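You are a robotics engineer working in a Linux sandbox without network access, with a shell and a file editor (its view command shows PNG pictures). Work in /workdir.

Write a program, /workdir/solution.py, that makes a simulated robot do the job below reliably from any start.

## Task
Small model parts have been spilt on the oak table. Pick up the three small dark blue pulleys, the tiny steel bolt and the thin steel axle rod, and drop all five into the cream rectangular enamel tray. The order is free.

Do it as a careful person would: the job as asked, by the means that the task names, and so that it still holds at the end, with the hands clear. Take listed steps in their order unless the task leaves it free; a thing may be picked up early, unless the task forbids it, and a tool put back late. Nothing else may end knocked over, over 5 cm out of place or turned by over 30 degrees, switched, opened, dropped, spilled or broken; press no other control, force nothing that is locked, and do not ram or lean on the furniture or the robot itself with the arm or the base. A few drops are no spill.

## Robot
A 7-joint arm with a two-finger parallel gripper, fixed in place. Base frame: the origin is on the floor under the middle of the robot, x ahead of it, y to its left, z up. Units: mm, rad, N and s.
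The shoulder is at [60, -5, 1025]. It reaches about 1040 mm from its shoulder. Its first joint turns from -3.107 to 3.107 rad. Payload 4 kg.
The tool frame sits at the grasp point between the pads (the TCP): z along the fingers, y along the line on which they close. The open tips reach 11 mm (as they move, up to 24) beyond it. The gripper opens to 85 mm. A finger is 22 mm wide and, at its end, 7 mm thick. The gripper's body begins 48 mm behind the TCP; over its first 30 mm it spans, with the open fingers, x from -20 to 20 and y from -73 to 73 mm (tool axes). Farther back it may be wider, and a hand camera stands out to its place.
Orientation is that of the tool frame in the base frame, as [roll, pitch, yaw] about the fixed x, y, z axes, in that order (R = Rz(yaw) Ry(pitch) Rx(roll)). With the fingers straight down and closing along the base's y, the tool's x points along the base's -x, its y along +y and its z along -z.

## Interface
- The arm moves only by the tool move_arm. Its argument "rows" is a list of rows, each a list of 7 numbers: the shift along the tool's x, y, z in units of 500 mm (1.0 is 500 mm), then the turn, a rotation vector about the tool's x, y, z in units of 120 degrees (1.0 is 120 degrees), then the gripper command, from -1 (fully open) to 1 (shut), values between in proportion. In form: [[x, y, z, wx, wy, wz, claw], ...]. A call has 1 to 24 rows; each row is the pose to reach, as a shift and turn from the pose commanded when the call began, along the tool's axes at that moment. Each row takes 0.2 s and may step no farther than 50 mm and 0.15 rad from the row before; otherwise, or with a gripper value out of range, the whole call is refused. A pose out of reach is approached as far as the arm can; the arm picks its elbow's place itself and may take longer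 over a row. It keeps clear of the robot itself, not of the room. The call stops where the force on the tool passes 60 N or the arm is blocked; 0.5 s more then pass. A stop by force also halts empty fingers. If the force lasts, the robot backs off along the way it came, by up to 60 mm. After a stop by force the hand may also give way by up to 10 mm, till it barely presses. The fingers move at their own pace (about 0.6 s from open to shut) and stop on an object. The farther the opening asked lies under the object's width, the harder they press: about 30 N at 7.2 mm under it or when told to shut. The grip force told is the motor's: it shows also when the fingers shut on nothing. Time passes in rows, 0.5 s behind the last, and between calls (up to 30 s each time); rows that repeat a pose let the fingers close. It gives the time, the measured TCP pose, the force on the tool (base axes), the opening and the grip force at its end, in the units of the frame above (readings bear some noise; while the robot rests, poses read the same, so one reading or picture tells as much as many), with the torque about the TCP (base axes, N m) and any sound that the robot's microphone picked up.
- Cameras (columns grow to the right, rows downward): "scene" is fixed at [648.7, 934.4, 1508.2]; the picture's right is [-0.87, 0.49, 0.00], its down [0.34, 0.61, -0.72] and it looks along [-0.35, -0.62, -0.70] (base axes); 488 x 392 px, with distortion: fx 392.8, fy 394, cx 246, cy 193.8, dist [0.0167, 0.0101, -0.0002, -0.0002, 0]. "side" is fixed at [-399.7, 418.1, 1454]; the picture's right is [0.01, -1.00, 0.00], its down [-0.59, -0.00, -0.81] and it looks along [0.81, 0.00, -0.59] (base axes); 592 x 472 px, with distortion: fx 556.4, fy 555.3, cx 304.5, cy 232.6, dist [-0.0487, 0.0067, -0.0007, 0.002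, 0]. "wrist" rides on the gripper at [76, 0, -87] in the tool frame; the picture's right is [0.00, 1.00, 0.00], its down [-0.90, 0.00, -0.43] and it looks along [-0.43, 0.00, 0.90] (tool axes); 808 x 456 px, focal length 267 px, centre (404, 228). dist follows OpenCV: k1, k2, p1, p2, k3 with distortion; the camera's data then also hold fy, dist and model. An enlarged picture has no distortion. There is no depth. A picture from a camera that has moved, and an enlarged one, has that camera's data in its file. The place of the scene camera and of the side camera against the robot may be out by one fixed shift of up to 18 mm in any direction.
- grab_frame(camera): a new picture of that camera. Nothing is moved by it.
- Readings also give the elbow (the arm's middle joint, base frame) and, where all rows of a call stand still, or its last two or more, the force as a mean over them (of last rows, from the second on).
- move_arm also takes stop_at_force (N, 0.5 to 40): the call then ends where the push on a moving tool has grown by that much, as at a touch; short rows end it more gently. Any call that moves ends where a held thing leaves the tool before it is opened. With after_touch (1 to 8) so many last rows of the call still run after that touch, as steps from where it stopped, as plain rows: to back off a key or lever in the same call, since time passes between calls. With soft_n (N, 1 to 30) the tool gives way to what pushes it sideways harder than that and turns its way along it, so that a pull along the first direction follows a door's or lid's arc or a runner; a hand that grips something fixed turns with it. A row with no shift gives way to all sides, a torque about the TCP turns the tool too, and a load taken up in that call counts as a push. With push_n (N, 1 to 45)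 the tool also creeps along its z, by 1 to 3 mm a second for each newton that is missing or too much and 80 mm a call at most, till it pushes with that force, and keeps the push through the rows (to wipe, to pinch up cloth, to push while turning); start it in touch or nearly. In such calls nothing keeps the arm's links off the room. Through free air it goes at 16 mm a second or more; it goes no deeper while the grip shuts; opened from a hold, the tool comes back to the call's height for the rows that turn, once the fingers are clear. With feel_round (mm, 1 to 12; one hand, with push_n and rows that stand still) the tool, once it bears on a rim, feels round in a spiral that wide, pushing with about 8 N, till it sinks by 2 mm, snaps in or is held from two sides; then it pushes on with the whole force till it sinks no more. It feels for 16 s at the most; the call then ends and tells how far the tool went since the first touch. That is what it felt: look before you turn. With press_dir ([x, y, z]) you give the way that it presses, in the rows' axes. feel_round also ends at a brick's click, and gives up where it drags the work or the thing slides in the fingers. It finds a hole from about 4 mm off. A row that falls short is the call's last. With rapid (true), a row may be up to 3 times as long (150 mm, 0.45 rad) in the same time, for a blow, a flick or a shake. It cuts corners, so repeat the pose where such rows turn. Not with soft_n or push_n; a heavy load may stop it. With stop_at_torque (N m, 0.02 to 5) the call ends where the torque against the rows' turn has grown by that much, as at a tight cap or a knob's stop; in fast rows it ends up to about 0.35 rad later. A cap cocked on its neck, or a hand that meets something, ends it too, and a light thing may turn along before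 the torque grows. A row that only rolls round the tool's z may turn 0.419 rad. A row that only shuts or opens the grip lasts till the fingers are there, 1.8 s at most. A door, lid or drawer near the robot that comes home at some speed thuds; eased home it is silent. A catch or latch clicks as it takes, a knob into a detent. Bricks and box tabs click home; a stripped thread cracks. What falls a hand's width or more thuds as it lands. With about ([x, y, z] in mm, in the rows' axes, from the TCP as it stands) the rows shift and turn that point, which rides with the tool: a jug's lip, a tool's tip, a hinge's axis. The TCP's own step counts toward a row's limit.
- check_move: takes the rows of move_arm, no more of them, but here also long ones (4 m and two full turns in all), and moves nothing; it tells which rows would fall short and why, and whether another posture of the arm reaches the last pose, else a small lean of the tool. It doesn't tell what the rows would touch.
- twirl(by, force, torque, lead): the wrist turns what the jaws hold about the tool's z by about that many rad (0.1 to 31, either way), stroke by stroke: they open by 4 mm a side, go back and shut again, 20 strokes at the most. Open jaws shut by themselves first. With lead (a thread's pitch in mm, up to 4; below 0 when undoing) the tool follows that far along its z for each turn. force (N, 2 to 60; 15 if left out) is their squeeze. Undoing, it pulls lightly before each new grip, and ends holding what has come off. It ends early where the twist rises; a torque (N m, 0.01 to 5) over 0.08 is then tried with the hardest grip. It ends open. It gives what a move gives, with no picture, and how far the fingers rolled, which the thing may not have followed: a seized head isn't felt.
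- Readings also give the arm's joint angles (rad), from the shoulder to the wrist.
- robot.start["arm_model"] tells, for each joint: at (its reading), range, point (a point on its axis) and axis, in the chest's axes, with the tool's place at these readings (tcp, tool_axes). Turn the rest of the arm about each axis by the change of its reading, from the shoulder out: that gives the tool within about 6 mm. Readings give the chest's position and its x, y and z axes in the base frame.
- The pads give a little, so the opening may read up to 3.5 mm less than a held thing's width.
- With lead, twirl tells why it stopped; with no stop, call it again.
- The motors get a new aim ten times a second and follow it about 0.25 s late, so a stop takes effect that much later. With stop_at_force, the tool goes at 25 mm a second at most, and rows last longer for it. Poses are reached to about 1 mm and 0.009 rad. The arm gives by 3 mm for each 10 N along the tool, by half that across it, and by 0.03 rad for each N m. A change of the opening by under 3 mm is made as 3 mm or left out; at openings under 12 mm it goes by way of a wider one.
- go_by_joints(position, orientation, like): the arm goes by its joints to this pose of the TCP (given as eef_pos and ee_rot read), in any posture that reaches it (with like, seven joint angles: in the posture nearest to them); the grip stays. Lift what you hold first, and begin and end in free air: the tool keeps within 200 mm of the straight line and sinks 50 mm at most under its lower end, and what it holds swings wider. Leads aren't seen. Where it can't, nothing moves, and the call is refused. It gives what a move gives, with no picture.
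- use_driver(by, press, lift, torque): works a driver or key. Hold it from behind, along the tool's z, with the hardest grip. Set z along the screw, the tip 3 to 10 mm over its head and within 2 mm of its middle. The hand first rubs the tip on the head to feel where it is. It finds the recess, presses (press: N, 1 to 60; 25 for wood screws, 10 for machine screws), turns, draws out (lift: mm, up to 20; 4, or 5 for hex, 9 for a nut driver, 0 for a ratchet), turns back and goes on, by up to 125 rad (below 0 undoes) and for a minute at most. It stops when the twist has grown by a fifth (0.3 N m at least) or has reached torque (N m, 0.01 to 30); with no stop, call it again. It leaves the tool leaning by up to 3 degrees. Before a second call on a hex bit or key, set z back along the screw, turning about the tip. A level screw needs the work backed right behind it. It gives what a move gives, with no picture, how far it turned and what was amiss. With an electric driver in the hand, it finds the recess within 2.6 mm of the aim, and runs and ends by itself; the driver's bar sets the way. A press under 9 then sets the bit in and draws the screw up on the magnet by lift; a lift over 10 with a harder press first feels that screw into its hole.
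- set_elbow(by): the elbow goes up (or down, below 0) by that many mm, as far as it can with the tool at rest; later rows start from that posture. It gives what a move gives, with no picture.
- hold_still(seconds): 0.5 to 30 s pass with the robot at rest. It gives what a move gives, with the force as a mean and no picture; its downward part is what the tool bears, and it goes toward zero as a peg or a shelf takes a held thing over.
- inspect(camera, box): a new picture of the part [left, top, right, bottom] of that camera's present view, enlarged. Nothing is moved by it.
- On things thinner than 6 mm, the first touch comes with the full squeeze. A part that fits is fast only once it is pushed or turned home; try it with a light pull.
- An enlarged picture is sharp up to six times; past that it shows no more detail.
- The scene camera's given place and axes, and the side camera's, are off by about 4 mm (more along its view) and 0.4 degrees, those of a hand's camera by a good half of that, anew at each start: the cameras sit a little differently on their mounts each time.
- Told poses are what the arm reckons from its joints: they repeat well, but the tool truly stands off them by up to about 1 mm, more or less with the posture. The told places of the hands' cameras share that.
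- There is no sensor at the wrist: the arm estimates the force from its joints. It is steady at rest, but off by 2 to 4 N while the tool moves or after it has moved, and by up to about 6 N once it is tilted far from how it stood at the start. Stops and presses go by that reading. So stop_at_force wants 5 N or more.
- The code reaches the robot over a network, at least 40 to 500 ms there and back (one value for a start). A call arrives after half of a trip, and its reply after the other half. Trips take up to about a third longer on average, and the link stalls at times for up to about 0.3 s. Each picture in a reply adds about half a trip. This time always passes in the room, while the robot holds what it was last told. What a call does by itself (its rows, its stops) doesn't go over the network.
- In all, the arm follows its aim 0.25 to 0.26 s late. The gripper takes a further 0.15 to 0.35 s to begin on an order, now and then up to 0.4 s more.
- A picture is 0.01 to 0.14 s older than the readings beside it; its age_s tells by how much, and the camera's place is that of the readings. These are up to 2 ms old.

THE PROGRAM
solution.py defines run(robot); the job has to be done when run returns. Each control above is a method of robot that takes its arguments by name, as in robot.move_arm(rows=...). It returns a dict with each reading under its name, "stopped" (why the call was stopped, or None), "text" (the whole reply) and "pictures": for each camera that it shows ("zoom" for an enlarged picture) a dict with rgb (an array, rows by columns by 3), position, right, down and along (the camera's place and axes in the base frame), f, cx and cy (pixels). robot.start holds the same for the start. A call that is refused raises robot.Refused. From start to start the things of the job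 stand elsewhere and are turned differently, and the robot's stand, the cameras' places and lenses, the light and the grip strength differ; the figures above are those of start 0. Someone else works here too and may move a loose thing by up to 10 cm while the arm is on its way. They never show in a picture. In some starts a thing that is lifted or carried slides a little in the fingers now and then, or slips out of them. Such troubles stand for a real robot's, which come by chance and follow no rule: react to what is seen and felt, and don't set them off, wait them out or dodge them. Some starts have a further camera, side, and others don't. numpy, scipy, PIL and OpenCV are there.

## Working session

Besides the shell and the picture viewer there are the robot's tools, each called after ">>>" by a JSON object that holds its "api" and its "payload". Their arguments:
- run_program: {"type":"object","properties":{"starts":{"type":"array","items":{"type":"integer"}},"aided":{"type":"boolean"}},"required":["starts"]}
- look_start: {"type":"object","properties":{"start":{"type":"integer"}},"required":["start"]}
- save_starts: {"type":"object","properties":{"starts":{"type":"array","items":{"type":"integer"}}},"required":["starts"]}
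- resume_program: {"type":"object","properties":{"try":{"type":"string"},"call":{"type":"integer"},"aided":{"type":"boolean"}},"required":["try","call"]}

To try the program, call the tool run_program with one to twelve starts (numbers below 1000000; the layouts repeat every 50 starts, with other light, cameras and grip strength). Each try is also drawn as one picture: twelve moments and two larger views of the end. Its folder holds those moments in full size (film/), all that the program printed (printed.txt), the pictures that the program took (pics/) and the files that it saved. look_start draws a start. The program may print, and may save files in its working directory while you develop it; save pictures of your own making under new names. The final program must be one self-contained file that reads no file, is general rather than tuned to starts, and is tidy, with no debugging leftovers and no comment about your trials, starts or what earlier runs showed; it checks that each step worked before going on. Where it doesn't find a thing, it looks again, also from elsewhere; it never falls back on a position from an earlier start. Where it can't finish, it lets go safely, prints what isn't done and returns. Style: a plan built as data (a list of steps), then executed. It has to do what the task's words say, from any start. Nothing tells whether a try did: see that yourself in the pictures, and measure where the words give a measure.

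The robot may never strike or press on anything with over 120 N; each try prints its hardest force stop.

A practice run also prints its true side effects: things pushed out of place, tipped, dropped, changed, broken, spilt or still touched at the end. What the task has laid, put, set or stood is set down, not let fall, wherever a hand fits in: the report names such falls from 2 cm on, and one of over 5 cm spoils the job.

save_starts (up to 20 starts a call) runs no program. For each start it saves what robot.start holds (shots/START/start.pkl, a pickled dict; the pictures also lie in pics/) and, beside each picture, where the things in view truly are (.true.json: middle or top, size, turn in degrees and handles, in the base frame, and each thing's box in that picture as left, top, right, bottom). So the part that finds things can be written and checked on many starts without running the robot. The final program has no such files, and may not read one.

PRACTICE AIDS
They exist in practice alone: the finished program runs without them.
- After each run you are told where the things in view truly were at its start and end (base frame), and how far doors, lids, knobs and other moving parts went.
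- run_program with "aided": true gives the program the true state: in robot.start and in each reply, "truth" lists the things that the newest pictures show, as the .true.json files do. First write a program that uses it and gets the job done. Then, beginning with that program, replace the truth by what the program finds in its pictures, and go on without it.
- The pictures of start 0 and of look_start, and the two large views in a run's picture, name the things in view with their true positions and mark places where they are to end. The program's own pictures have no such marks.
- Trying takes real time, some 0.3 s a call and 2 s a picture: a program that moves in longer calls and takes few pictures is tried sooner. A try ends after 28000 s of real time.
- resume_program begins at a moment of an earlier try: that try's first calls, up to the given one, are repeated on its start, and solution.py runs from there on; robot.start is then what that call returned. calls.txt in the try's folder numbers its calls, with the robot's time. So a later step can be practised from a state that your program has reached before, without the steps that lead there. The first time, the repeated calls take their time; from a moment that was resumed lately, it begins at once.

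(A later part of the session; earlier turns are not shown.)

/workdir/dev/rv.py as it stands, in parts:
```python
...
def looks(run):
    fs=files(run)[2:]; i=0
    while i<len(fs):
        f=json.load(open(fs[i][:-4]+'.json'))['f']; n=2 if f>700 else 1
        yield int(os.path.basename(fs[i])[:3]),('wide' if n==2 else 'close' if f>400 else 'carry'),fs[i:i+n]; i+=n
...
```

>>> {"api": "run_program", "payload": {"starts": [19,20,21,22,23,24]}}

```text
start 19: the program ran to its end; ended at 561 s after 256 calls; force stops 0; side effects: none; picture: runs/014_start19/film.png
truly, at the start (base frame, mm): small blue pulley middle [368.0, 467.0, 765.0], turned -42.0 degrees; enamel parts tray middle [518.0, 248.0, 772.0], turned 160.0 degrees; small blue pulley middle [645.0, 387.0, 765.0], turned -15.0 degrees; small blue pulley middle [420.0, 533.0, 765.0], turned -117.0 degrees; medium steel axle middle [826.0, 181.0, 762.0], turned 104.0 degrees
truly, at the end (base frame, mm): small blue pulley middle [566.0, 243.0, 769.0], turned -175.0 degrees; enamel parts tray middle [518.0, 248.0, 772.0], turned 160.0 degrees; small blue pulley middle [481.0, 271.0, 769.0], turned -67.0 degrees; small blue pulley middle [512.0, 257.0, 769.0], turned 106.0 degrees; medium steel axle middle [511.0, 227.0, 766.0], turned 71.0 degrees; grease tin lid middle [542.0, 772.0, 779.0], turned -45.0 degrees; grease tin middle [542.0, 772.0, 771.0], turned -45.0 degrees; polish tin lid middle [495.0, 863.0, 779.0], turned -45.0 degrees; grease brush middle [482.0, 697.0, 765.0], turned -37.0 degrees; polish tin middle [495.0, 863.0, 771.0], turned -45.0 degrees; hard felt polishing block middle [403.0, 813.0, 771.0], turned -30.0 degrees; brass flywheel middle [541.0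, 584.0, 764.0], turned -45.0 degrees; large brass weight middle [449.0, 951.0, 780.0], turned -45.0 degrees; tie-on ticket middle [614.0, 584.0, 760.0], turned 160.0 degrees; steel dish middle [607.0, 958.0, 773.0], turned -45.0 degrees; sponge middle [311.0, 863.0, 776.0]
truly, parts that move: electric motor shaft turns from 0 (shut) to 360 (open) degrees: 0 at the start, 0 to 0 on the way, 0 at the end; electric motor reversing lever turns from 0 (shut) to 28 (open) degrees: 0 at the start, 0 to 0 on the way, 0 at the end; nickel motor reversing lever turns from 0 (shut) to 24 (open) degrees: -0 at the start, -0 to -0 on the way, -0 at the end; outer terminal nut turns from 0 (shut) to 360 (open) degrees: -0 at the start, -0 to -0 on the way, -0 at the end; inner terminal nut turns from 0 (shut) to 360 (open) degrees: 0 at the start, 0 to 0 on the way, 0 at the end; nickel motor brake lever turns from 0 (shut) to 20 (open) degrees: -0 at the start, -0 to -0 on the way, -0 at the end; brown motor brake lever turns from 0 (shut) to 20 (open) degrees: -0 at the start, -0 to -0 on the way, -0 at the end; red motor reversing lever turns from 0 (shut) to 16 (open) degrees: -0 at the start, -0 to -0 on the way, -0 at the end
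DROP pulley [-16. -53.] -180
pulley: dropped
DROP pulley [  4. -47.] -180
pulley: dropped
DROP bolt [ 13. -62.] -180
bolt: dropped
bolt: the fingers met something above the table
bolt: the fingers met something above the table
bolt: the fingers met something above the table
bolt: the fingers met something above the table
bolt: the fingers met something above the table
bolt: the fingers met something above the table
DROP axle [-29. -56.] -167
axle: dropped
bolt: the fingers met something above the table
bolt: the fingers met something above the table
bolt: the fingers met something above the table
bolt: the fingers met something above the table
bolt: the fingers met something above the table
bolt: the fingers met something above the table
bolt: the fingers met something above the table
Not done: put the bolt into the tray

start 20: the program ran to its end; ended at 332 s after 149 calls; force stops 0; side effects: none; picture: runs/014_start20/film.png
truly, at the start (base frame, mm): small blue pulley middle [259.0, 544.0, 765.0], turned -47.0 degrees; enamel parts tray middle [483.0, 336.0, 772.0], turned 67.0 degrees; small blue pulley middle [542.0, 181.0, 765.0], turned -168.0 degrees; small blue pulley middle [297.0, 704.0, 765.0], turned -4.0 degrees; medium steel axle middle [768.0, 153.0, 762.0], turned -53.0 degrees
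truly, at the end (base frame, mm): small blue pulley middle [479.0, 355.0, 769.0], turned -45.0 degrees; enamel parts tray middle [483.0, 336.0, 772.0], turned 67.0 degrees; small blue pulley middle [467.0, 329.0, 769.0], turned -136.0 degrees; small blue pulley middle [487.0, 400.0, 769.0], turned -136.0 degrees; small steel bolt middle [457.0, 301.0, 768.0], turned -73.0 degrees; medium steel axle middle [503.0, 326.0, 766.0], turned 157.0 degrees; medium perforated strip middle [647.0, 435.0, 761.0], turned -41.0 degrees; brass flywheel middle [576.0, 548.0, 764.0], turned -45.0 degrees; tie-on ticket middle [650.0, 548.0, 760.0], turned 160.0 degrees; grease brush middle [517.0, 661.0, 765.0], turned -37.0 degrees; knurled brush cap middle [807.0, 374.0, 814.0], turned -45.0 degrees; red thread middle [734.0, 522.0, 763.0]; electric motor shaft middle [806.0, 373.0, 792.0], turned to 0.0 degrees (shut 0.0, open 360.0)
truly, parts that move: electric motor shaft turns from 0 (shut) to 360 (open) degrees: 0 at the start, 0 to 0 on the way, 0 at the end; electric motor reversing lever turns from 0 (shut) to 28 (open) degrees: 0 at the start, 0 to 0 on the way, 0 at the end; nickel motor reversing lever turns from 0 (shut) to 24 (open) degrees: -0 at the start, -0 to -0 on the way, -0 at the end; red motor reversing lever turns from 0 (shut) to 16 (open) degrees: -0 at the start, -0 to -0 on the way, -0 at the end; brown motor brake lever turns from 0 (shut) to 20 (open) degrees: -0 at the start, -0 to -0 on the way, -0 at the end; red motor brake lever turns from 0 (shut) to 14 (open) degrees: -0 at the start, -0 to -0 on the way, -0 at the end; nickel motor brake lever turns from 0 (shut) to 20 (open) degrees: -0 at the start, -0 to -0 on the way, -0 at the end; crackle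 black clockwork motor drive shaft turns from 0 (shut) to 360 (open) degrees: 0 at the start, 0 to 0 on the way, 0 at the end
DROP pulley [-43. -50.] 180
pulley: dropped
DROP pulley [-68. -27.] 180
pulley: dropped
DROP bolt [-91.   1.] 180
bolt: dropped
DROP axle [-52. -50.] 149
axle: dropped
All five parts are seen lying in the tray.

start 21: the program ran to its end; ended at 421 s after 218 calls; force stops 0; side effects: none; picture: runs/014_start21/film.png
truly, at the start (base frame, mm): small blue pulley middle [377.0, 719.0, 765.0], turned 1.0 degrees; enamel parts tray middle [423.0, 451.0, 772.0], turned -43.0 degrees; small blue pulley middle [748.0, 318.0, 765.0], turned 21.0 degrees; small blue pulley middle [282.0, 607.0, 765.0], turned 129.0 degrees; medium steel axle middle [622.0, 255.0, 762.0], turned 38.0 degrees
truly, at the end (base frame, mm): small blue pulley middle [463.0, 428.0, 769.0], turned 159.0 degrees; enamel parts tray middle [423.0, 451.0, 772.0], turned -43.0 degrees; small blue pulley middle [418.0, 469.0, 769.0], turned 102.0 degrees; small blue pulley middle [461.0, 473.0, 775.0], turned 137.0 degrees; small steel bolt middle [398.0, 492.0, 767.0], turned -16.0 degrees; medium steel axle middle [352.0, 514.0, 779.0], turned -132.0 degrees; electric motor reversing lever middle [828.0, 434.0, 799.0], turned to 0.0 degrees (shut 0.0, open 28.0); knurled brush cap middle [772.0, 479.0, 814.0], turned -45.0 degrees; electric motor middle [800.0, 468.0, 792.0], turned -45.0 degrees; electric motor shaft middle [771.0, 478.0, 792.0], turned to 0.0 degrees (shut 0.0, open 360.0); smooth black clockwork motor drive shaft middle [1011.0, 421.0, 830.0], turned to 0.0 degrees (shut 0.0, open 360.0); nickel motor reversing lever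 middle [869.0, 543.0, 856.0], turned to -0.0 degrees (shut 0.0, open 24.0); smooth black clockwork motor middle [993.0, 415.0, 798.0], turned 20.0 degrees; crackle black clockwork motor drive shaft middle [978.0, 466.0, 830.0], turned to 0.0 degrees (shut 0.0, open 360.0); crackle black clockwork motor middle [960.0, 459.0, 798.0], turned 20.0 degrees; nickel motor brake lever middle [847.0, 534.0, 808.0], turned to -0.0 degrees (shut 0.0, open 20.0)
truly, parts that move: electric motor shaft turns from 0 (shut) to 360 (open) degrees: 0 at the start, 0 to 0 on the way, 0 at the end; electric motor reversing lever turns from 0 (shut) to 28 (open) degrees: 0 at the start, 0 to 0 on the way, 0 at the end; nickel motor reversing lever turns from 0 (shut) to 24 (open) degrees: -0 at the start, -0 to -0 on the way, -0 at the end; nickel motor brake lever turns from 0 (shut) to 20 (open) degrees: -0 at the start, -0 to -0 on the way, -0 at the end; red motor brake lever turns from 0 (shut) to 14 (open) degrees: -0 at the start, -0 to -0 on the way, -0 at the end; brown motor brake lever turns from 0 (shut) to 20 (open) degrees: -0 at the start, -0 to -0 on the way, -0 at the end; red motor reversing lever turns from 0 (shut) to 16 (open) degrees: -0 at the start, -0 to -0 on the way, -0 at the end; crackle black clockwork motor drive shaft turns from 0 (shut) to 360 (open) degrees: 0 at the start, 0 to 0 on the way, 0 at the end
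DROP pulley [-15. -49.] 0
pulley: dropped
DROP pulley [ 49. -66.] 0
pulley: dropped
DROP bolt [-90. -38.] 0
bolt: dropped
DROP axle [78.  1.] 1
axle: dropped
put the axle into the tray: no axle was found
put the axle into the tray: no axle was found
Not done: put the axle into the tray

start 22: the program ran to its end; ended at 761 s after 347 calls; force stops 0; side effects: none; picture: runs/014_start22/film.png
truly, at the start (base frame, mm): small blue pulley middle [428.0, 593.0, 765.0], turned 68.0 degrees; enamel parts tray middle [489.0, 335.0, 772.0], turned -132.0 degrees; small blue pulley middle [653.0, 163.0, 765.0], turned -168.0 degrees; small blue pulley middle [312.0, 584.0, 765.0], turned 152.0 degrees; small steel bolt middle [687.0, 147.0, 764.0], turned 87.0 degrees; medium steel axle middle [747.0, 126.0, 762.0], turned -52.0 degrees; medium perforated strip middle [576.0, 506.0, 761.0], turned -41.0 degrees
truly, at the end (base frame, mm): small blue pulley middle [490.0, 354.0, 769.0], turned 40.0 degrees; enamel parts tray middle [489.0, 335.0, 772.0], turned -132.0 degrees; small blue pulley middle [510.0, 375.0, 769.0], turned -138.0 degrees; small blue pulley middle [448.0, 319.0, 769.0], turned -91.0 degrees; small steel bolt middle [474.0, 418.0, 763.0], turned 88.0 degrees; medium steel axle middle [482.0, 386.0, 777.0], turned -67.0 degrees; electric motor reversing lever middle [792.0, 399.0, 799.0], turned to 0.0 degrees (shut 0.0, open 28.0); knurled brush cap middle [737.0, 444.0, 814.0], turned -45.0 degrees; electric motor middle [765.0, 433.0, 792.0], turned -45.0 degrees; electric motor shaft middle [736.0, 443.0, 792.0], turned to 0.0 degrees (shut 0.0, open 360.0); smooth black clockwork motor drive shaft middle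 [976.0, 386.0, 830.0], turned to 0.0 degrees (shut 0.0, open 360.0); nickel motor reversing lever middle [833.0, 508.0, 856.0], turned to -0.0 degrees (shut 0.0, open 24.0); crackle black clockwork motor drive shaft middle [942.0, 431.0, 830.0], turned to 0.0 degrees (shut 0.0, open 360.0); smooth black clockwork motor middle [958.0, 380.0, 798.0], turned 20.0 degrees; crackle black clockwork motor middle [924.0, 424.0, 798.0], turned 20.0 degrees; nickel motor brake lever middle [811.0, 499.0, 808.0], turned to -0.0 degrees (shut 0.0, open 20.0)
truly, parts that move: electric motor shaft turns from 0 (shut) to 360 (open) degrees: 0 at the start, 0 to 0 on the way, 0 at the end; electric motor reversing lever turns from 0 (shut) to 28 (open) degrees: 0 at the start, 0 to 0 on the way, 0 at the end; nickel motor reversing lever turns from 0 (shut) to 24 (open) degrees: -0 at the start, -0 to -0 on the way, -0 at the end; nickel motor brake lever turns from 0 (shut) to 20 (open) degrees: -0 at the start, -0 to -0 on the way, -0 at the end; brown motor brake lever turns from 0 (shut) to 20 (open) degrees: -0 at the start, -0 to -0 on the way, -0 at the end; red motor brake lever turns from 0 (shut) to 14 (open) degrees: -0 at the start, -0 to -0 on the way, -0 at the end; crackle black clockwork motor drive shaft turns from 0 (shut) to 360 (open) degrees: 0 at the start, 0 to 0 on the way, 0 at the end; smooth black clockwork motor drive shaft turns from 0 (shut) to 360 (open) degrees: 0 at the start, 0 to 0 on the way, 0 at the end
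DROP pulley [-1. 58.] 180
pulley: dropped
DROP pulley [-86.  24.] 180
pulley: dropped
DROP bolt [-26. -51.] 180
bolt: dropped
put the bolt into the tray: no bolt was found
DROP axle [-44. -31.] 201
axle: dropped
put the axle into the tray: no axle was found
put the bolt into the tray: no bolt was found
put the axle into the tray: no axle was found
Not done: put the bolt into the tray; put the axle into the tray

start 23: the program ran to its end; ended at 497 s after 286 calls; force stops 0; side effects: none; picture: runs/014_start23/film.png
truly, at the start (base frame, mm): small blue pulley middle [457.0, 602.0, 765.0], turned -81.0 degrees; enamel parts tray middle [588.0, 336.0, 772.0], turned 15.0 degrees; small blue pulley middle [632.0, 465.0, 765.0], turned 8.0 degrees; small blue pulley middle [499.0, 488.0, 765.0], turned -69.0 degrees; small steel bolt middle [675.0, 414.0, 764.0], turned 93.0 degrees; medium steel axle middle [687.0, 203.0, 762.0], turned -10.0 degrees
truly, at the end (base frame, mm): small blue pulley middle [629.0, 363.0, 769.0], turned -97.0 degrees; enamel parts tray middle [588.0, 336.0, 772.0], turned 15.0 degrees; small blue pulley middle [598.0, 354.0, 769.0], turned -14.0 degrees; small blue pulley middle [641.0, 317.0, 769.0], turned -18.0 degrees; small steel bolt middle [536.0, 380.0, 764.0], turned 75.0 degrees; medium steel axle middle [621.0, 363.0, 781.0], turned -58.0 degrees; electric motor reversing lever middle [828.0, 434.0, 799.0], turned to 0.0 degrees (shut 0.0, open 28.0); knurled brush cap middle [772.0, 479.0, 814.0], turned -45.0 degrees; electric motor middle [800.0, 468.0, 792.0], turned -45.0 degrees; electric motor shaft middle [771.0, 478.0, 792.0], turned to 0.0 degrees (shut 0.0, open 360.0);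 smooth black clockwork motor middle [993.0, 415.0, 798.0], turned 20.0 degrees; crackle black clockwork motor middle [960.0, 459.0, 798.0], turned 20.0 degrees; nickel motor brake lever middle [847.0, 534.0, 808.0], turned to -0.0 degrees (shut 0.0, open 20.0); riveted black clockwork motor middle [932.0, 512.0, 798.0], turned 21.0 degrees
truly, parts that move: electric motor shaft turns from 0 (shut) to 360 (open) degrees: 0 at the start, 0 to 0 on the way, 0 at the end; electric motor reversing lever turns from 0 (shut) to 28 (open) degrees: 0 at the start, 0 to 0 on the way, 0 at the end; nickel motor brake lever turns from 0 (shut) to 20 (open) degrees: -0 at the start, -0 to -0 on the way, -0 at the end; brown motor brake lever turns from 0 (shut) to 20 (open) degrees: -0 at the start, -0 to -0 on the way, -0 at the end; red motor brake lever turns from 0 (shut) to 14 (open) degrees: -0 at the start, -0 to -0 on the way, -0 at the end; red motor reversing lever turns from 0 (shut) to 16 (open) degrees: -0 at the start, -0 to -0 on the way, -0 at the end; outer terminal nut turns from 0 (shut) to 360 (open) degrees: -0 at the start, -0 to -0 on the way, -0 at the end; outer terminal nut neck slides from 0 (shut) to 1 (open) mm: 0 at the start, 0 to 0 on the way, 0 at the end
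DROP pulley [-42.  41.] 180
pulley: dropped
DROP pulley [ 42. -52.] 180
pulley: dropped
DROP bolt [ 36. -52.] 180
bolt: dropped
put the bolt into the tray: no bolt was found
DROP axle [-50. -17.] 199
axle: dropped
axle: the fingers met something above the table
put the axle into the tray: no axle was found
put the bolt into the tray: no bolt was found
put the axle into the tray: no axle was found
Not done: put the bolt into the tray; put the axle into the tray

start 24: the program ran to its end; ended at 513 s after 230 calls; force stops 0; side effects: none; picture: runs/014_start24/film.png
truly, at the start (base frame, mm): small blue pulley middle [295.0, 421.0, 765.0], turned 47.0 degrees; enamel parts tray middle [490.0, 397.0, 772.0], turned 178.0 degrees; small blue pulley middle [448.0, 255.0, 765.0], turned 13.0 degrees; small blue pulley middle [122.0, 578.0, 765.0], turned -92.0 degrees; medium steel axle middle [760.0, 103.0, 762.0], turned 137.0 degrees; brass flywheel middle [541.0, 584.0, 764.0], turned -45.0 degrees
truly, at the end (base frame, mm): small blue pulley middle [507.0, 411.0, 769.0], turned -7.0 degrees; enamel parts tray middle [490.0, 396.0, 772.0], turned 178.0 degrees; small blue pulley middle [537.0, 404.0, 769.0], turned -16.0 degrees; small blue pulley middle [478.0, 407.0, 769.0], turned 110.0 degrees; small steel bolt middle [442.0, 383.0, 768.0], turned 125.0 degrees; medium steel axle middle [457.0, 465.0, 762.0], turned -87.0 degrees; medium perforated strip middle [611.0, 470.0, 761.0], turned -41.0 degrees; brass flywheel middle [541.0, 584.0, 764.0], turned -45.0 degrees; knurled brush cap middle [772.0, 409.0, 814.0], turned -45.0 degrees; electric motor shaft middle [771.0, 408.0, 792.0], turned to 0.0 degrees (shut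 0.0, open 360.0); tie-on ticket middle [614.0, 584.0, 760.0], turned 160.0 degrees; electric motor middle [800.0, 397.0, 792.0], turned -45.0 degrees; red thread middle [699.0, 557.0, 763.0]; electric motor reversing lever middle [828.0, 363.0, 799.0], turned to 0.0 degrees (shut 0.0, open 28.0); red motor reversing lever middle [786.0, 571.0, 837.0], turned to -0.0 degrees (shut 0.0, open 16.0); brown motor brake lever middle [805.0, 518.0, 808.0], turned to -0.0 degrees (shut 0.0, open 20.0)
truly, parts that move: electric motor shaft turns from 0 (shut) to 360 (open) degrees: 0 at the start, 0 to 0 on the way, 0 at the end; electric motor reversing lever turns from 0 (shut) to 28 (open) degrees: 0 at the start, 0 to 0 on the way, 0 at the end; nickel motor reversing lever turns from 0 (shut) to 24 (open) degrees: -0 at the start, -0 to -0 on the way, -0 at the end; nickel motor brake lever turns from 0 (shut) to 20 (open) degrees: -0 at the start, -0 to -0 on the way, -0 at the end; brown motor brake lever turns from 0 (shut) to 20 (open) degrees: -0 at the start, -0 to -0 on the way, -0 at the end; red motor reversing lever turns from 0 (shut) to 16 (open) degrees: -0 at the start, -0 to -0 on the way, -0 at the end; brown motor reversing lever turns from 0 (shut) to -24 (open) degrees: 0 at the start, 0 to 0 on the way, 0 at the end; red motor brake lever turns from 0 (shut) to 14 (open) degrees: -0 at the start, -0 to -0 on the way, -0 at the end
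DROP pulley [-25.  49.] -180
pulley: dropped
DROP pulley [-17. -46.] -180
pulley: dropped
DROP bolt [30. 46.] -180
bolt: dropped
DROP axle [ 41. -55.] -189
axle: dropped
axle: the fingers met something above the table
axle: the fingers met something above the table
axle: the fingers met something above the table
axle: the fingers met something above the table
axle: the fingers met something above the table
axle: the fingers met something above the table
axle: the fingers met something above the table
axle: the fingers met something above the table
axle: the fingers met something above the table
axle: the fingers met something above the table
axle: the fingers met something above the table
axle: the fingers met something above the table
axle: the fingers met something above the table
Not done: put the axle into the tray
```

```bash
cd /workdir && cat > dev/traylook.py <<'E'
import sys,re,glob,os
from PIL import Image,ImageDraw
ims=[]
for a in sys.argv[1:]:
    run,*n=a.split(':')
    L=open(f'runs/{run}/log.txt').read().split('\n')
    if not n:
        k=max(i for i,l in enumerate(L) if l.startswith('# check_tray')); n=[next(l for l in L[k:] if l.startswith('# look')).split()[2]]
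    for m in n:
        f=glob.glob(f'runs/{run}/pics/{int(m):03d}_*.png')[0]
        im=Image.open(f).convert('RGB').resize((533,301)); ImageDraw.Draw(im).text((3,3),f'{run}:{m}'); ims.append(im)
M=Image.new('RGB',(1600,301*((len(ims)+2)//3)))
for k,im in enumerate(ims): M.paste(im,((k%3)*533,(k//3)*301))
M.save('v/a.png')
E
python3 dev/traylook.py 014_start{19,20,21,22,23,24}; grep "# pick" runs/014_start19/log.txt | tail -15|cut -c1-120; grep "# pick" runs/014_start24/log.txt | tail -8 | cut -c1-120
```

```text
# pick ['bolt', [528.59, 756.09], 0.0, 0.47] [[529.83, 758.09], 1.02, 0.49, 2.36]
# pick ['bolt', [528.92, 757.24], 0.0, 0.48] [[535.72, 768.21], 1.02, 0.53, 12.91]
# pick ['bolt', [529.47, 758.06], 0.0, 0.47] [[531.51, 759.98], 0.75, 0.52, 2.8]
# pick ['bolt', [529.81, 758.7], 0.0, 0.48] [[533.66, 771.49], 1.28, 0.56, 13.35]
# pick ['bolt', [530.26, 759.32], 0.0, 0.45] [[543.27, 766.31], 0.49, 0.65, 14.77]
# pick ['bolt', [530.11, 760.12], 0.0, 0.48] [[530.24, 764.38], 1.54, 0.62, 4.27]
# pick ['axle', [825.07, 181.01], -2.89, 0.75] [[825.07, 181.01], 0.26, 0.19, 0]
# pick ['axle', [563.37, 318.94], 2.61, 0.84] [[563.37, 318.94], -0.54, 0.0, 0]
# pick ['bolt', [530.94, 760.35], 0.0, 0.46] [[540.75, 769.57], 0.75, 0.56, 13.46]
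# pick ['bolt', [531.11, 761.62], 0.0, 0.45] [[531.56, 776.56], 1.54, 0.66, 14.95]
# pick ['bolt', [531.9, 762.1], 0.0, 0.47] [[538.85, 773.32], 1.02, 0.55, 13.19]
# pick ['bolt', [532.68, 762.84], 0.0, 0.48] [[545.97, 769.97], 0.49, 0.67, 15.08]
# pick ['bolt', [532.98, 763.21], 0.0, 0.47] [[533.45, 778.31], 1.54, 0.67, 15.11]
# pick ['bolt', [533.25, 764.24], 0.0, 0.49] [[540.26, 775.57], 1.02, 0.56, 13.33]
# pick ['bolt', [533.36, 763.84], 0.0, 0.47] [[537.42, 766.02], 0.49, 0.64, 4.61]
# pick ['axle', [455.45, 465.43], -3.1, 0.78] [[447.46, 465.13], 0.04, 0.0, -8]
# pick ['axle', [455.32, 465.77], -3.11, 0.69] [[479.3, 466.65], 0.04, 0.0, 24]
# pick ['axle', [455.14, 465.61], -3.1, 0.78] [[431.16, 464.71], 0.04, 0.0, -24]
# pick ['axle', [455.03, 465.59], -3.1, 0.75] [[463.03, 465.89], 0.04, 0.0, 8]
# pick ['axle', [455.08, 465.64], -3.1, 0.84] [[455.08, 465.64], 0.04, 0.0, 0]
# pick ['axle', [455.29, 465.48], -3.11, 0.76] [[479.28, 466.35], 0.04, 0.0, 24]
# pick ['axle', [455.3, 465.81], -3.1, 0.74] [[447.31, 465.48], 0.04, 0.0, -8]
# pick ['axle', [455.15, 465.7], -3.11, 0.67] [[431.16, 464.89], 0.03, 0.0, -24]Traceback (most recent call last):
  File "/workdir/dev/traylook.py", line 10, in <module>
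    f=glob.glob(f'runs/{run}/pics/{int(m):03d}_*.png')[0]
      ~~~~~~~~~~~~~~~~~~~~~~~~~~~~~~~~~~~~~~~~~~~~~~~~^^^
IndexError: list index out of range
```

View /workdir/v/a.png

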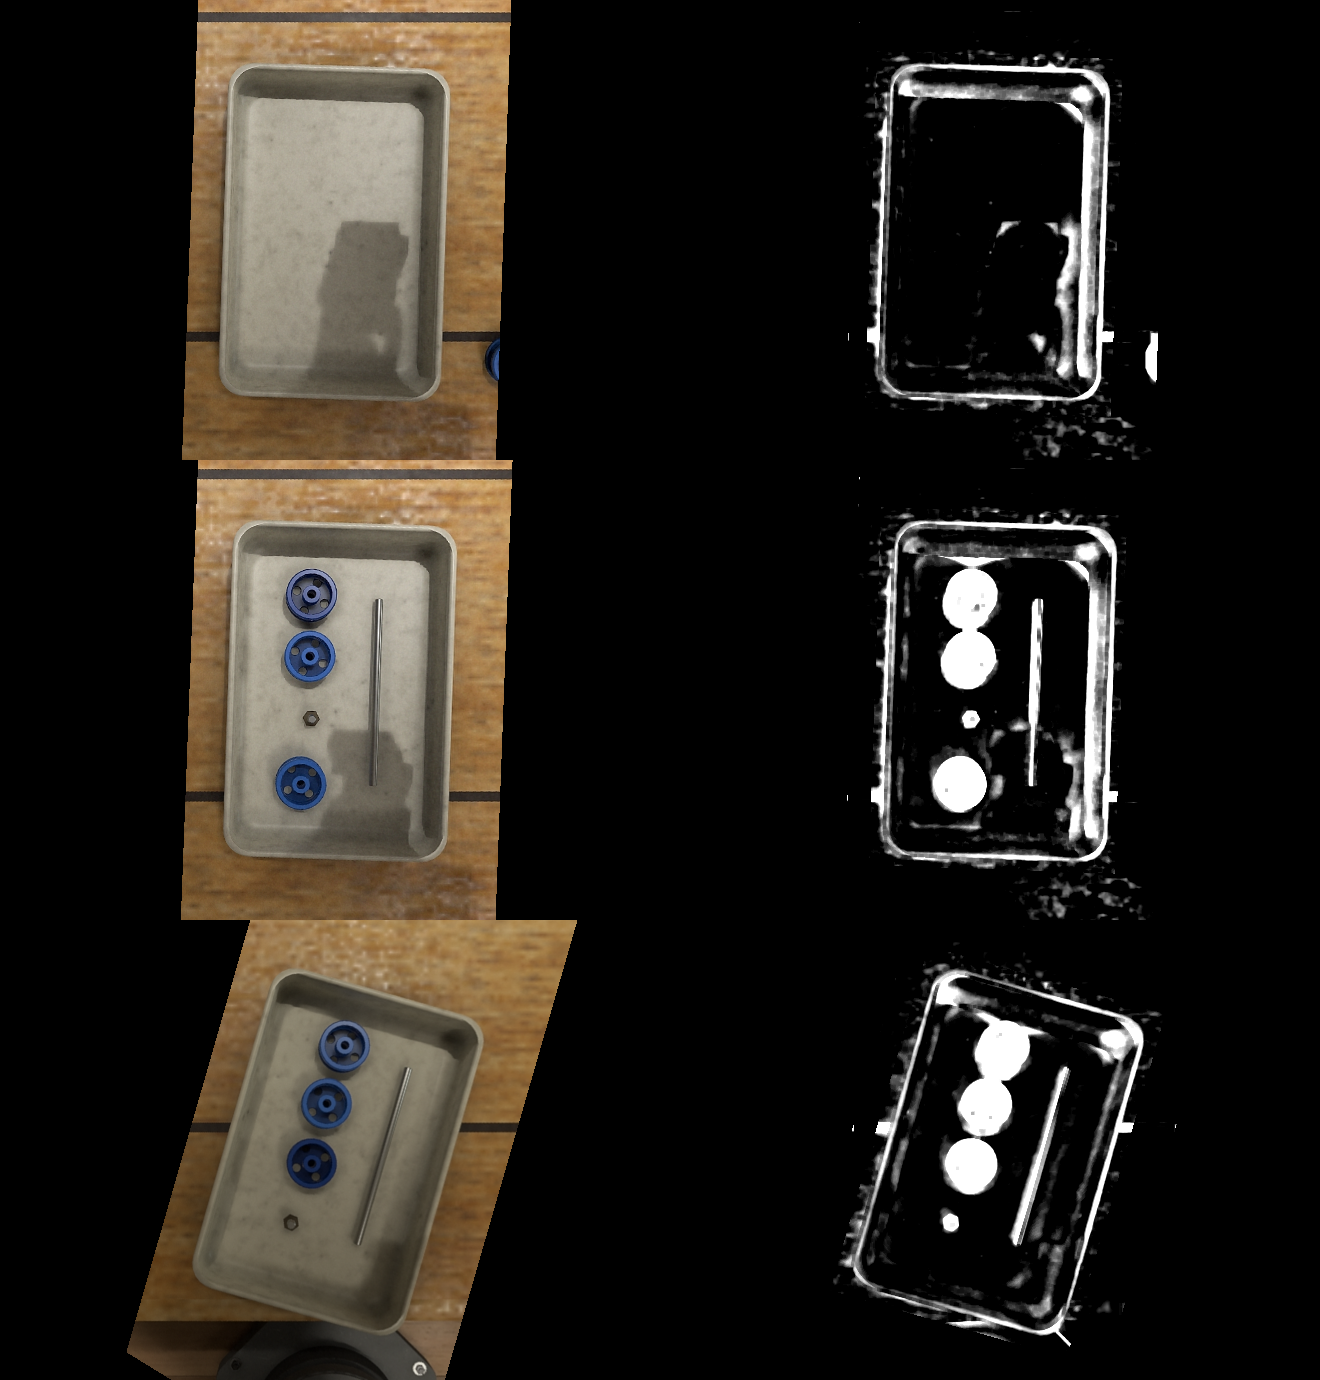

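```bash
cd /workdir && ls runs/014_start20/pics/*.png | xargs -n1 basename | tr '\n' ' '; echo; grep "# look" runs/014_start20/log.txt | cut -d' ' -f3 | tr '\n' ' '; head -12 runs/014_start20/calls.txt
```

```text
000_scene.png 000_side.png 000_wrist.png 004_wrist.png 006_wrist.png 009_zoom.png 010_zoom.png 012_zoom.png 014_zoom.png 017_zoom.png 018_zoom.png 021_zoom.png 022_zoom.png 025_zoom.png 027_zoom.png 044_zoom.png 047_zoom.png 050_zoom.png 066_zoom.png 069_zoom.png 071_zoom.png 084_wrist.png 092_zoom.png 094_zoom.png 106_wrist.png 113_zoom.png 116_zoom.png 129_zoom.png 131_zoom.png 141_wrist.png 147_zoom.png 150_zoom.png 162_zoom.png 165_zoom.png 167_zoom.png 177_wrist.png 184_zoom.png 
8 11 14 17 19 21 33 35 37 49 51 53 69 71 87 89 100 102 116 118 129 131 133 148 1 7.4 s go_by_joints
2 8.8 s move_arm
3 9.1 s grab_frame
4 10.9 s move_arm
5 11.2 s grab_frame
6 15.5 s move_arm
7 15.9 s inspect
8 16.4 s inspect
9 20.3 s move_arm
10 20.6 s inspect
11 21.1 s inspect
12 25.8 s move_arm
```

```bash
cd /workdir && cat > dev/traylook.py <<'E'
from rv import *
from PIL import ImageDraw
def pairs(run):
    L=open(f'/workdir/runs/{run}/log.txt').read().split('\n'); it=iter([l for l in looks(run) if l[1]!='carry']); out=[]
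    for l in L:
        if l.startswith('# look'): n,tag,fs=next(it); out.append((n,fs,l))
        elif l.startswith('#'): out.append((None,None,l))
    return out
if __name__=='__main__':
    ims=[]
    for a in sys.argv[1:]:
        run,*n=a.split(':'); P=pairs(run)
        if not n:
            k=max(i for i,p in enumerate(P) if p[2].startswith('# check_tray')); n=[P[k+1][0]]
        for m in n:
            f=glob.glob(f'runs/{run}/pics/{int(m):03d}_*.png')[0]
            im=Image.open(f).convert('RGB').resize((533,301)); ImageDraw.Draw(im).text((3,3),f'{run}:{m}'); ims.append(im)
    M=Image.new('RGB',(1600,301*((len(ims)+2)//3)))
    for k,im in enumerate(ims): M.paste(im,((k%3)*533,(k//3)*301))
    M.save('v/a.png')
E
python3 dev/traylook.py 014_start{19,20,21,22,23,24}
```

```text
(no output)
```

View /workdir/v/a.png

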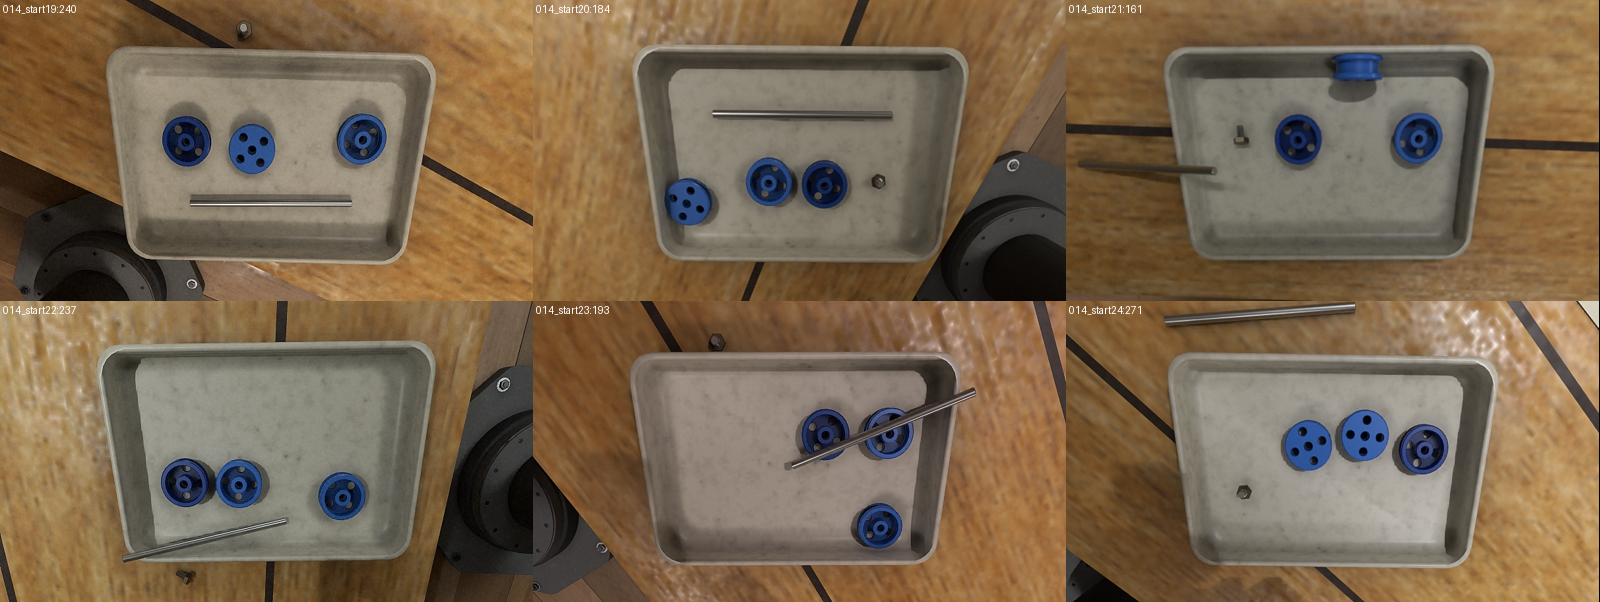

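```bash
cd /workdir && grep -B1 "let_go 1$" runs/014_start24/log.txt | grep "F \[" | cut -c1-80 | head -12; python3 dev/rv.py 014_start21:161 014_start22:237 014_start23:193
```

```text
115 t249.0 rows 24 claw 0.60 F [479.2 467.2 803.7] gap 16.0 f [ 0.1 -0.5  1.8] s
125 t271.0 rows 24 claw 0.60 F [462.9 466.5 803.6] gap 16.0 f [ 0.5 -1.8  3.4] s
133 t290.5 rows 24 claw 0.60 F [471.3 465.7 804. ] gap 16.0 f [-0.9 -1.8  1.5] s
143 t312.7 rows 24 claw 0.60 F [455.3 465.6 803.9] gap 16.0 f [-1.  -0.6  1.9] s
151 t333.7 rows 24 claw 0.60 F [439.5 465.  803.9] gap 16.0 f [ 0.  -1.2  1.5] s
161 t355.6 rows 24 claw 0.60 F [447.1 465.6 803.7] gap 16.0 f [-0.8 -1.3  3.7] s
169 t375.1 rows 24 claw 0.60 F [479.3 466.  803.8] gap 16.0 f [-0.3 -1.5  2. ] s
179 t396.8 rows 24 claw 0.60 F [431.7 465.  803.9] gap 16.0 f [-1.  -1.2  3.5] s
192 t425.2 rows 24 claw 0.60 F [463.7 466.3 803.8] gap 16.0 f [-0.7 -0.4  1.1] s
200 t444.9 rows 24 claw 0.60 F [455.  465.5 803.8] gap 16.0 f [-0.4 -1.9  2.4] s
208 t464.3 rows 24 claw 0.60 F [479.  466.6 803.8] gap 16.0 f [-0.6 -1.7  2.6] s
218 t486.0 rows 24 claw 0.60 F [447.4 466.2 803.8] gap 16.0 f [-1.4 -2.2  2.5] s
014_start21:161 tray [422. 450.] 137 0.98
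014_start21:161 pulley [463. 426.] 0 0.94
014_start21:161 pulley [417. 468.] 0 0.91
014_start21:161 pulley [462. 471.] 0 0.59
014_start21:161 bolt [396. 489.] 0 0.86
014_start22:237 tray [487. 334.] -134 1.03
014_start22:237 pulley [487. 354.] 0 0.86
014_start22:237 pulley [443. 317.] 0 0.84
014_start22:237 pulley [508. 375.] 0 0.84
014_start22:237 axle [475. 386.] -120 0.41
014_start23:193 tray [588. 341.] -165 1.01
014_start23:193 pulley [643. 320.] 0 0.85
014_start23:193 pulley [599. 359.] 0 0.73
014_start23:193 pulley [631. 368.] 0 0.69
014_start23:193 axle [609. 357.] -143 0.5
```

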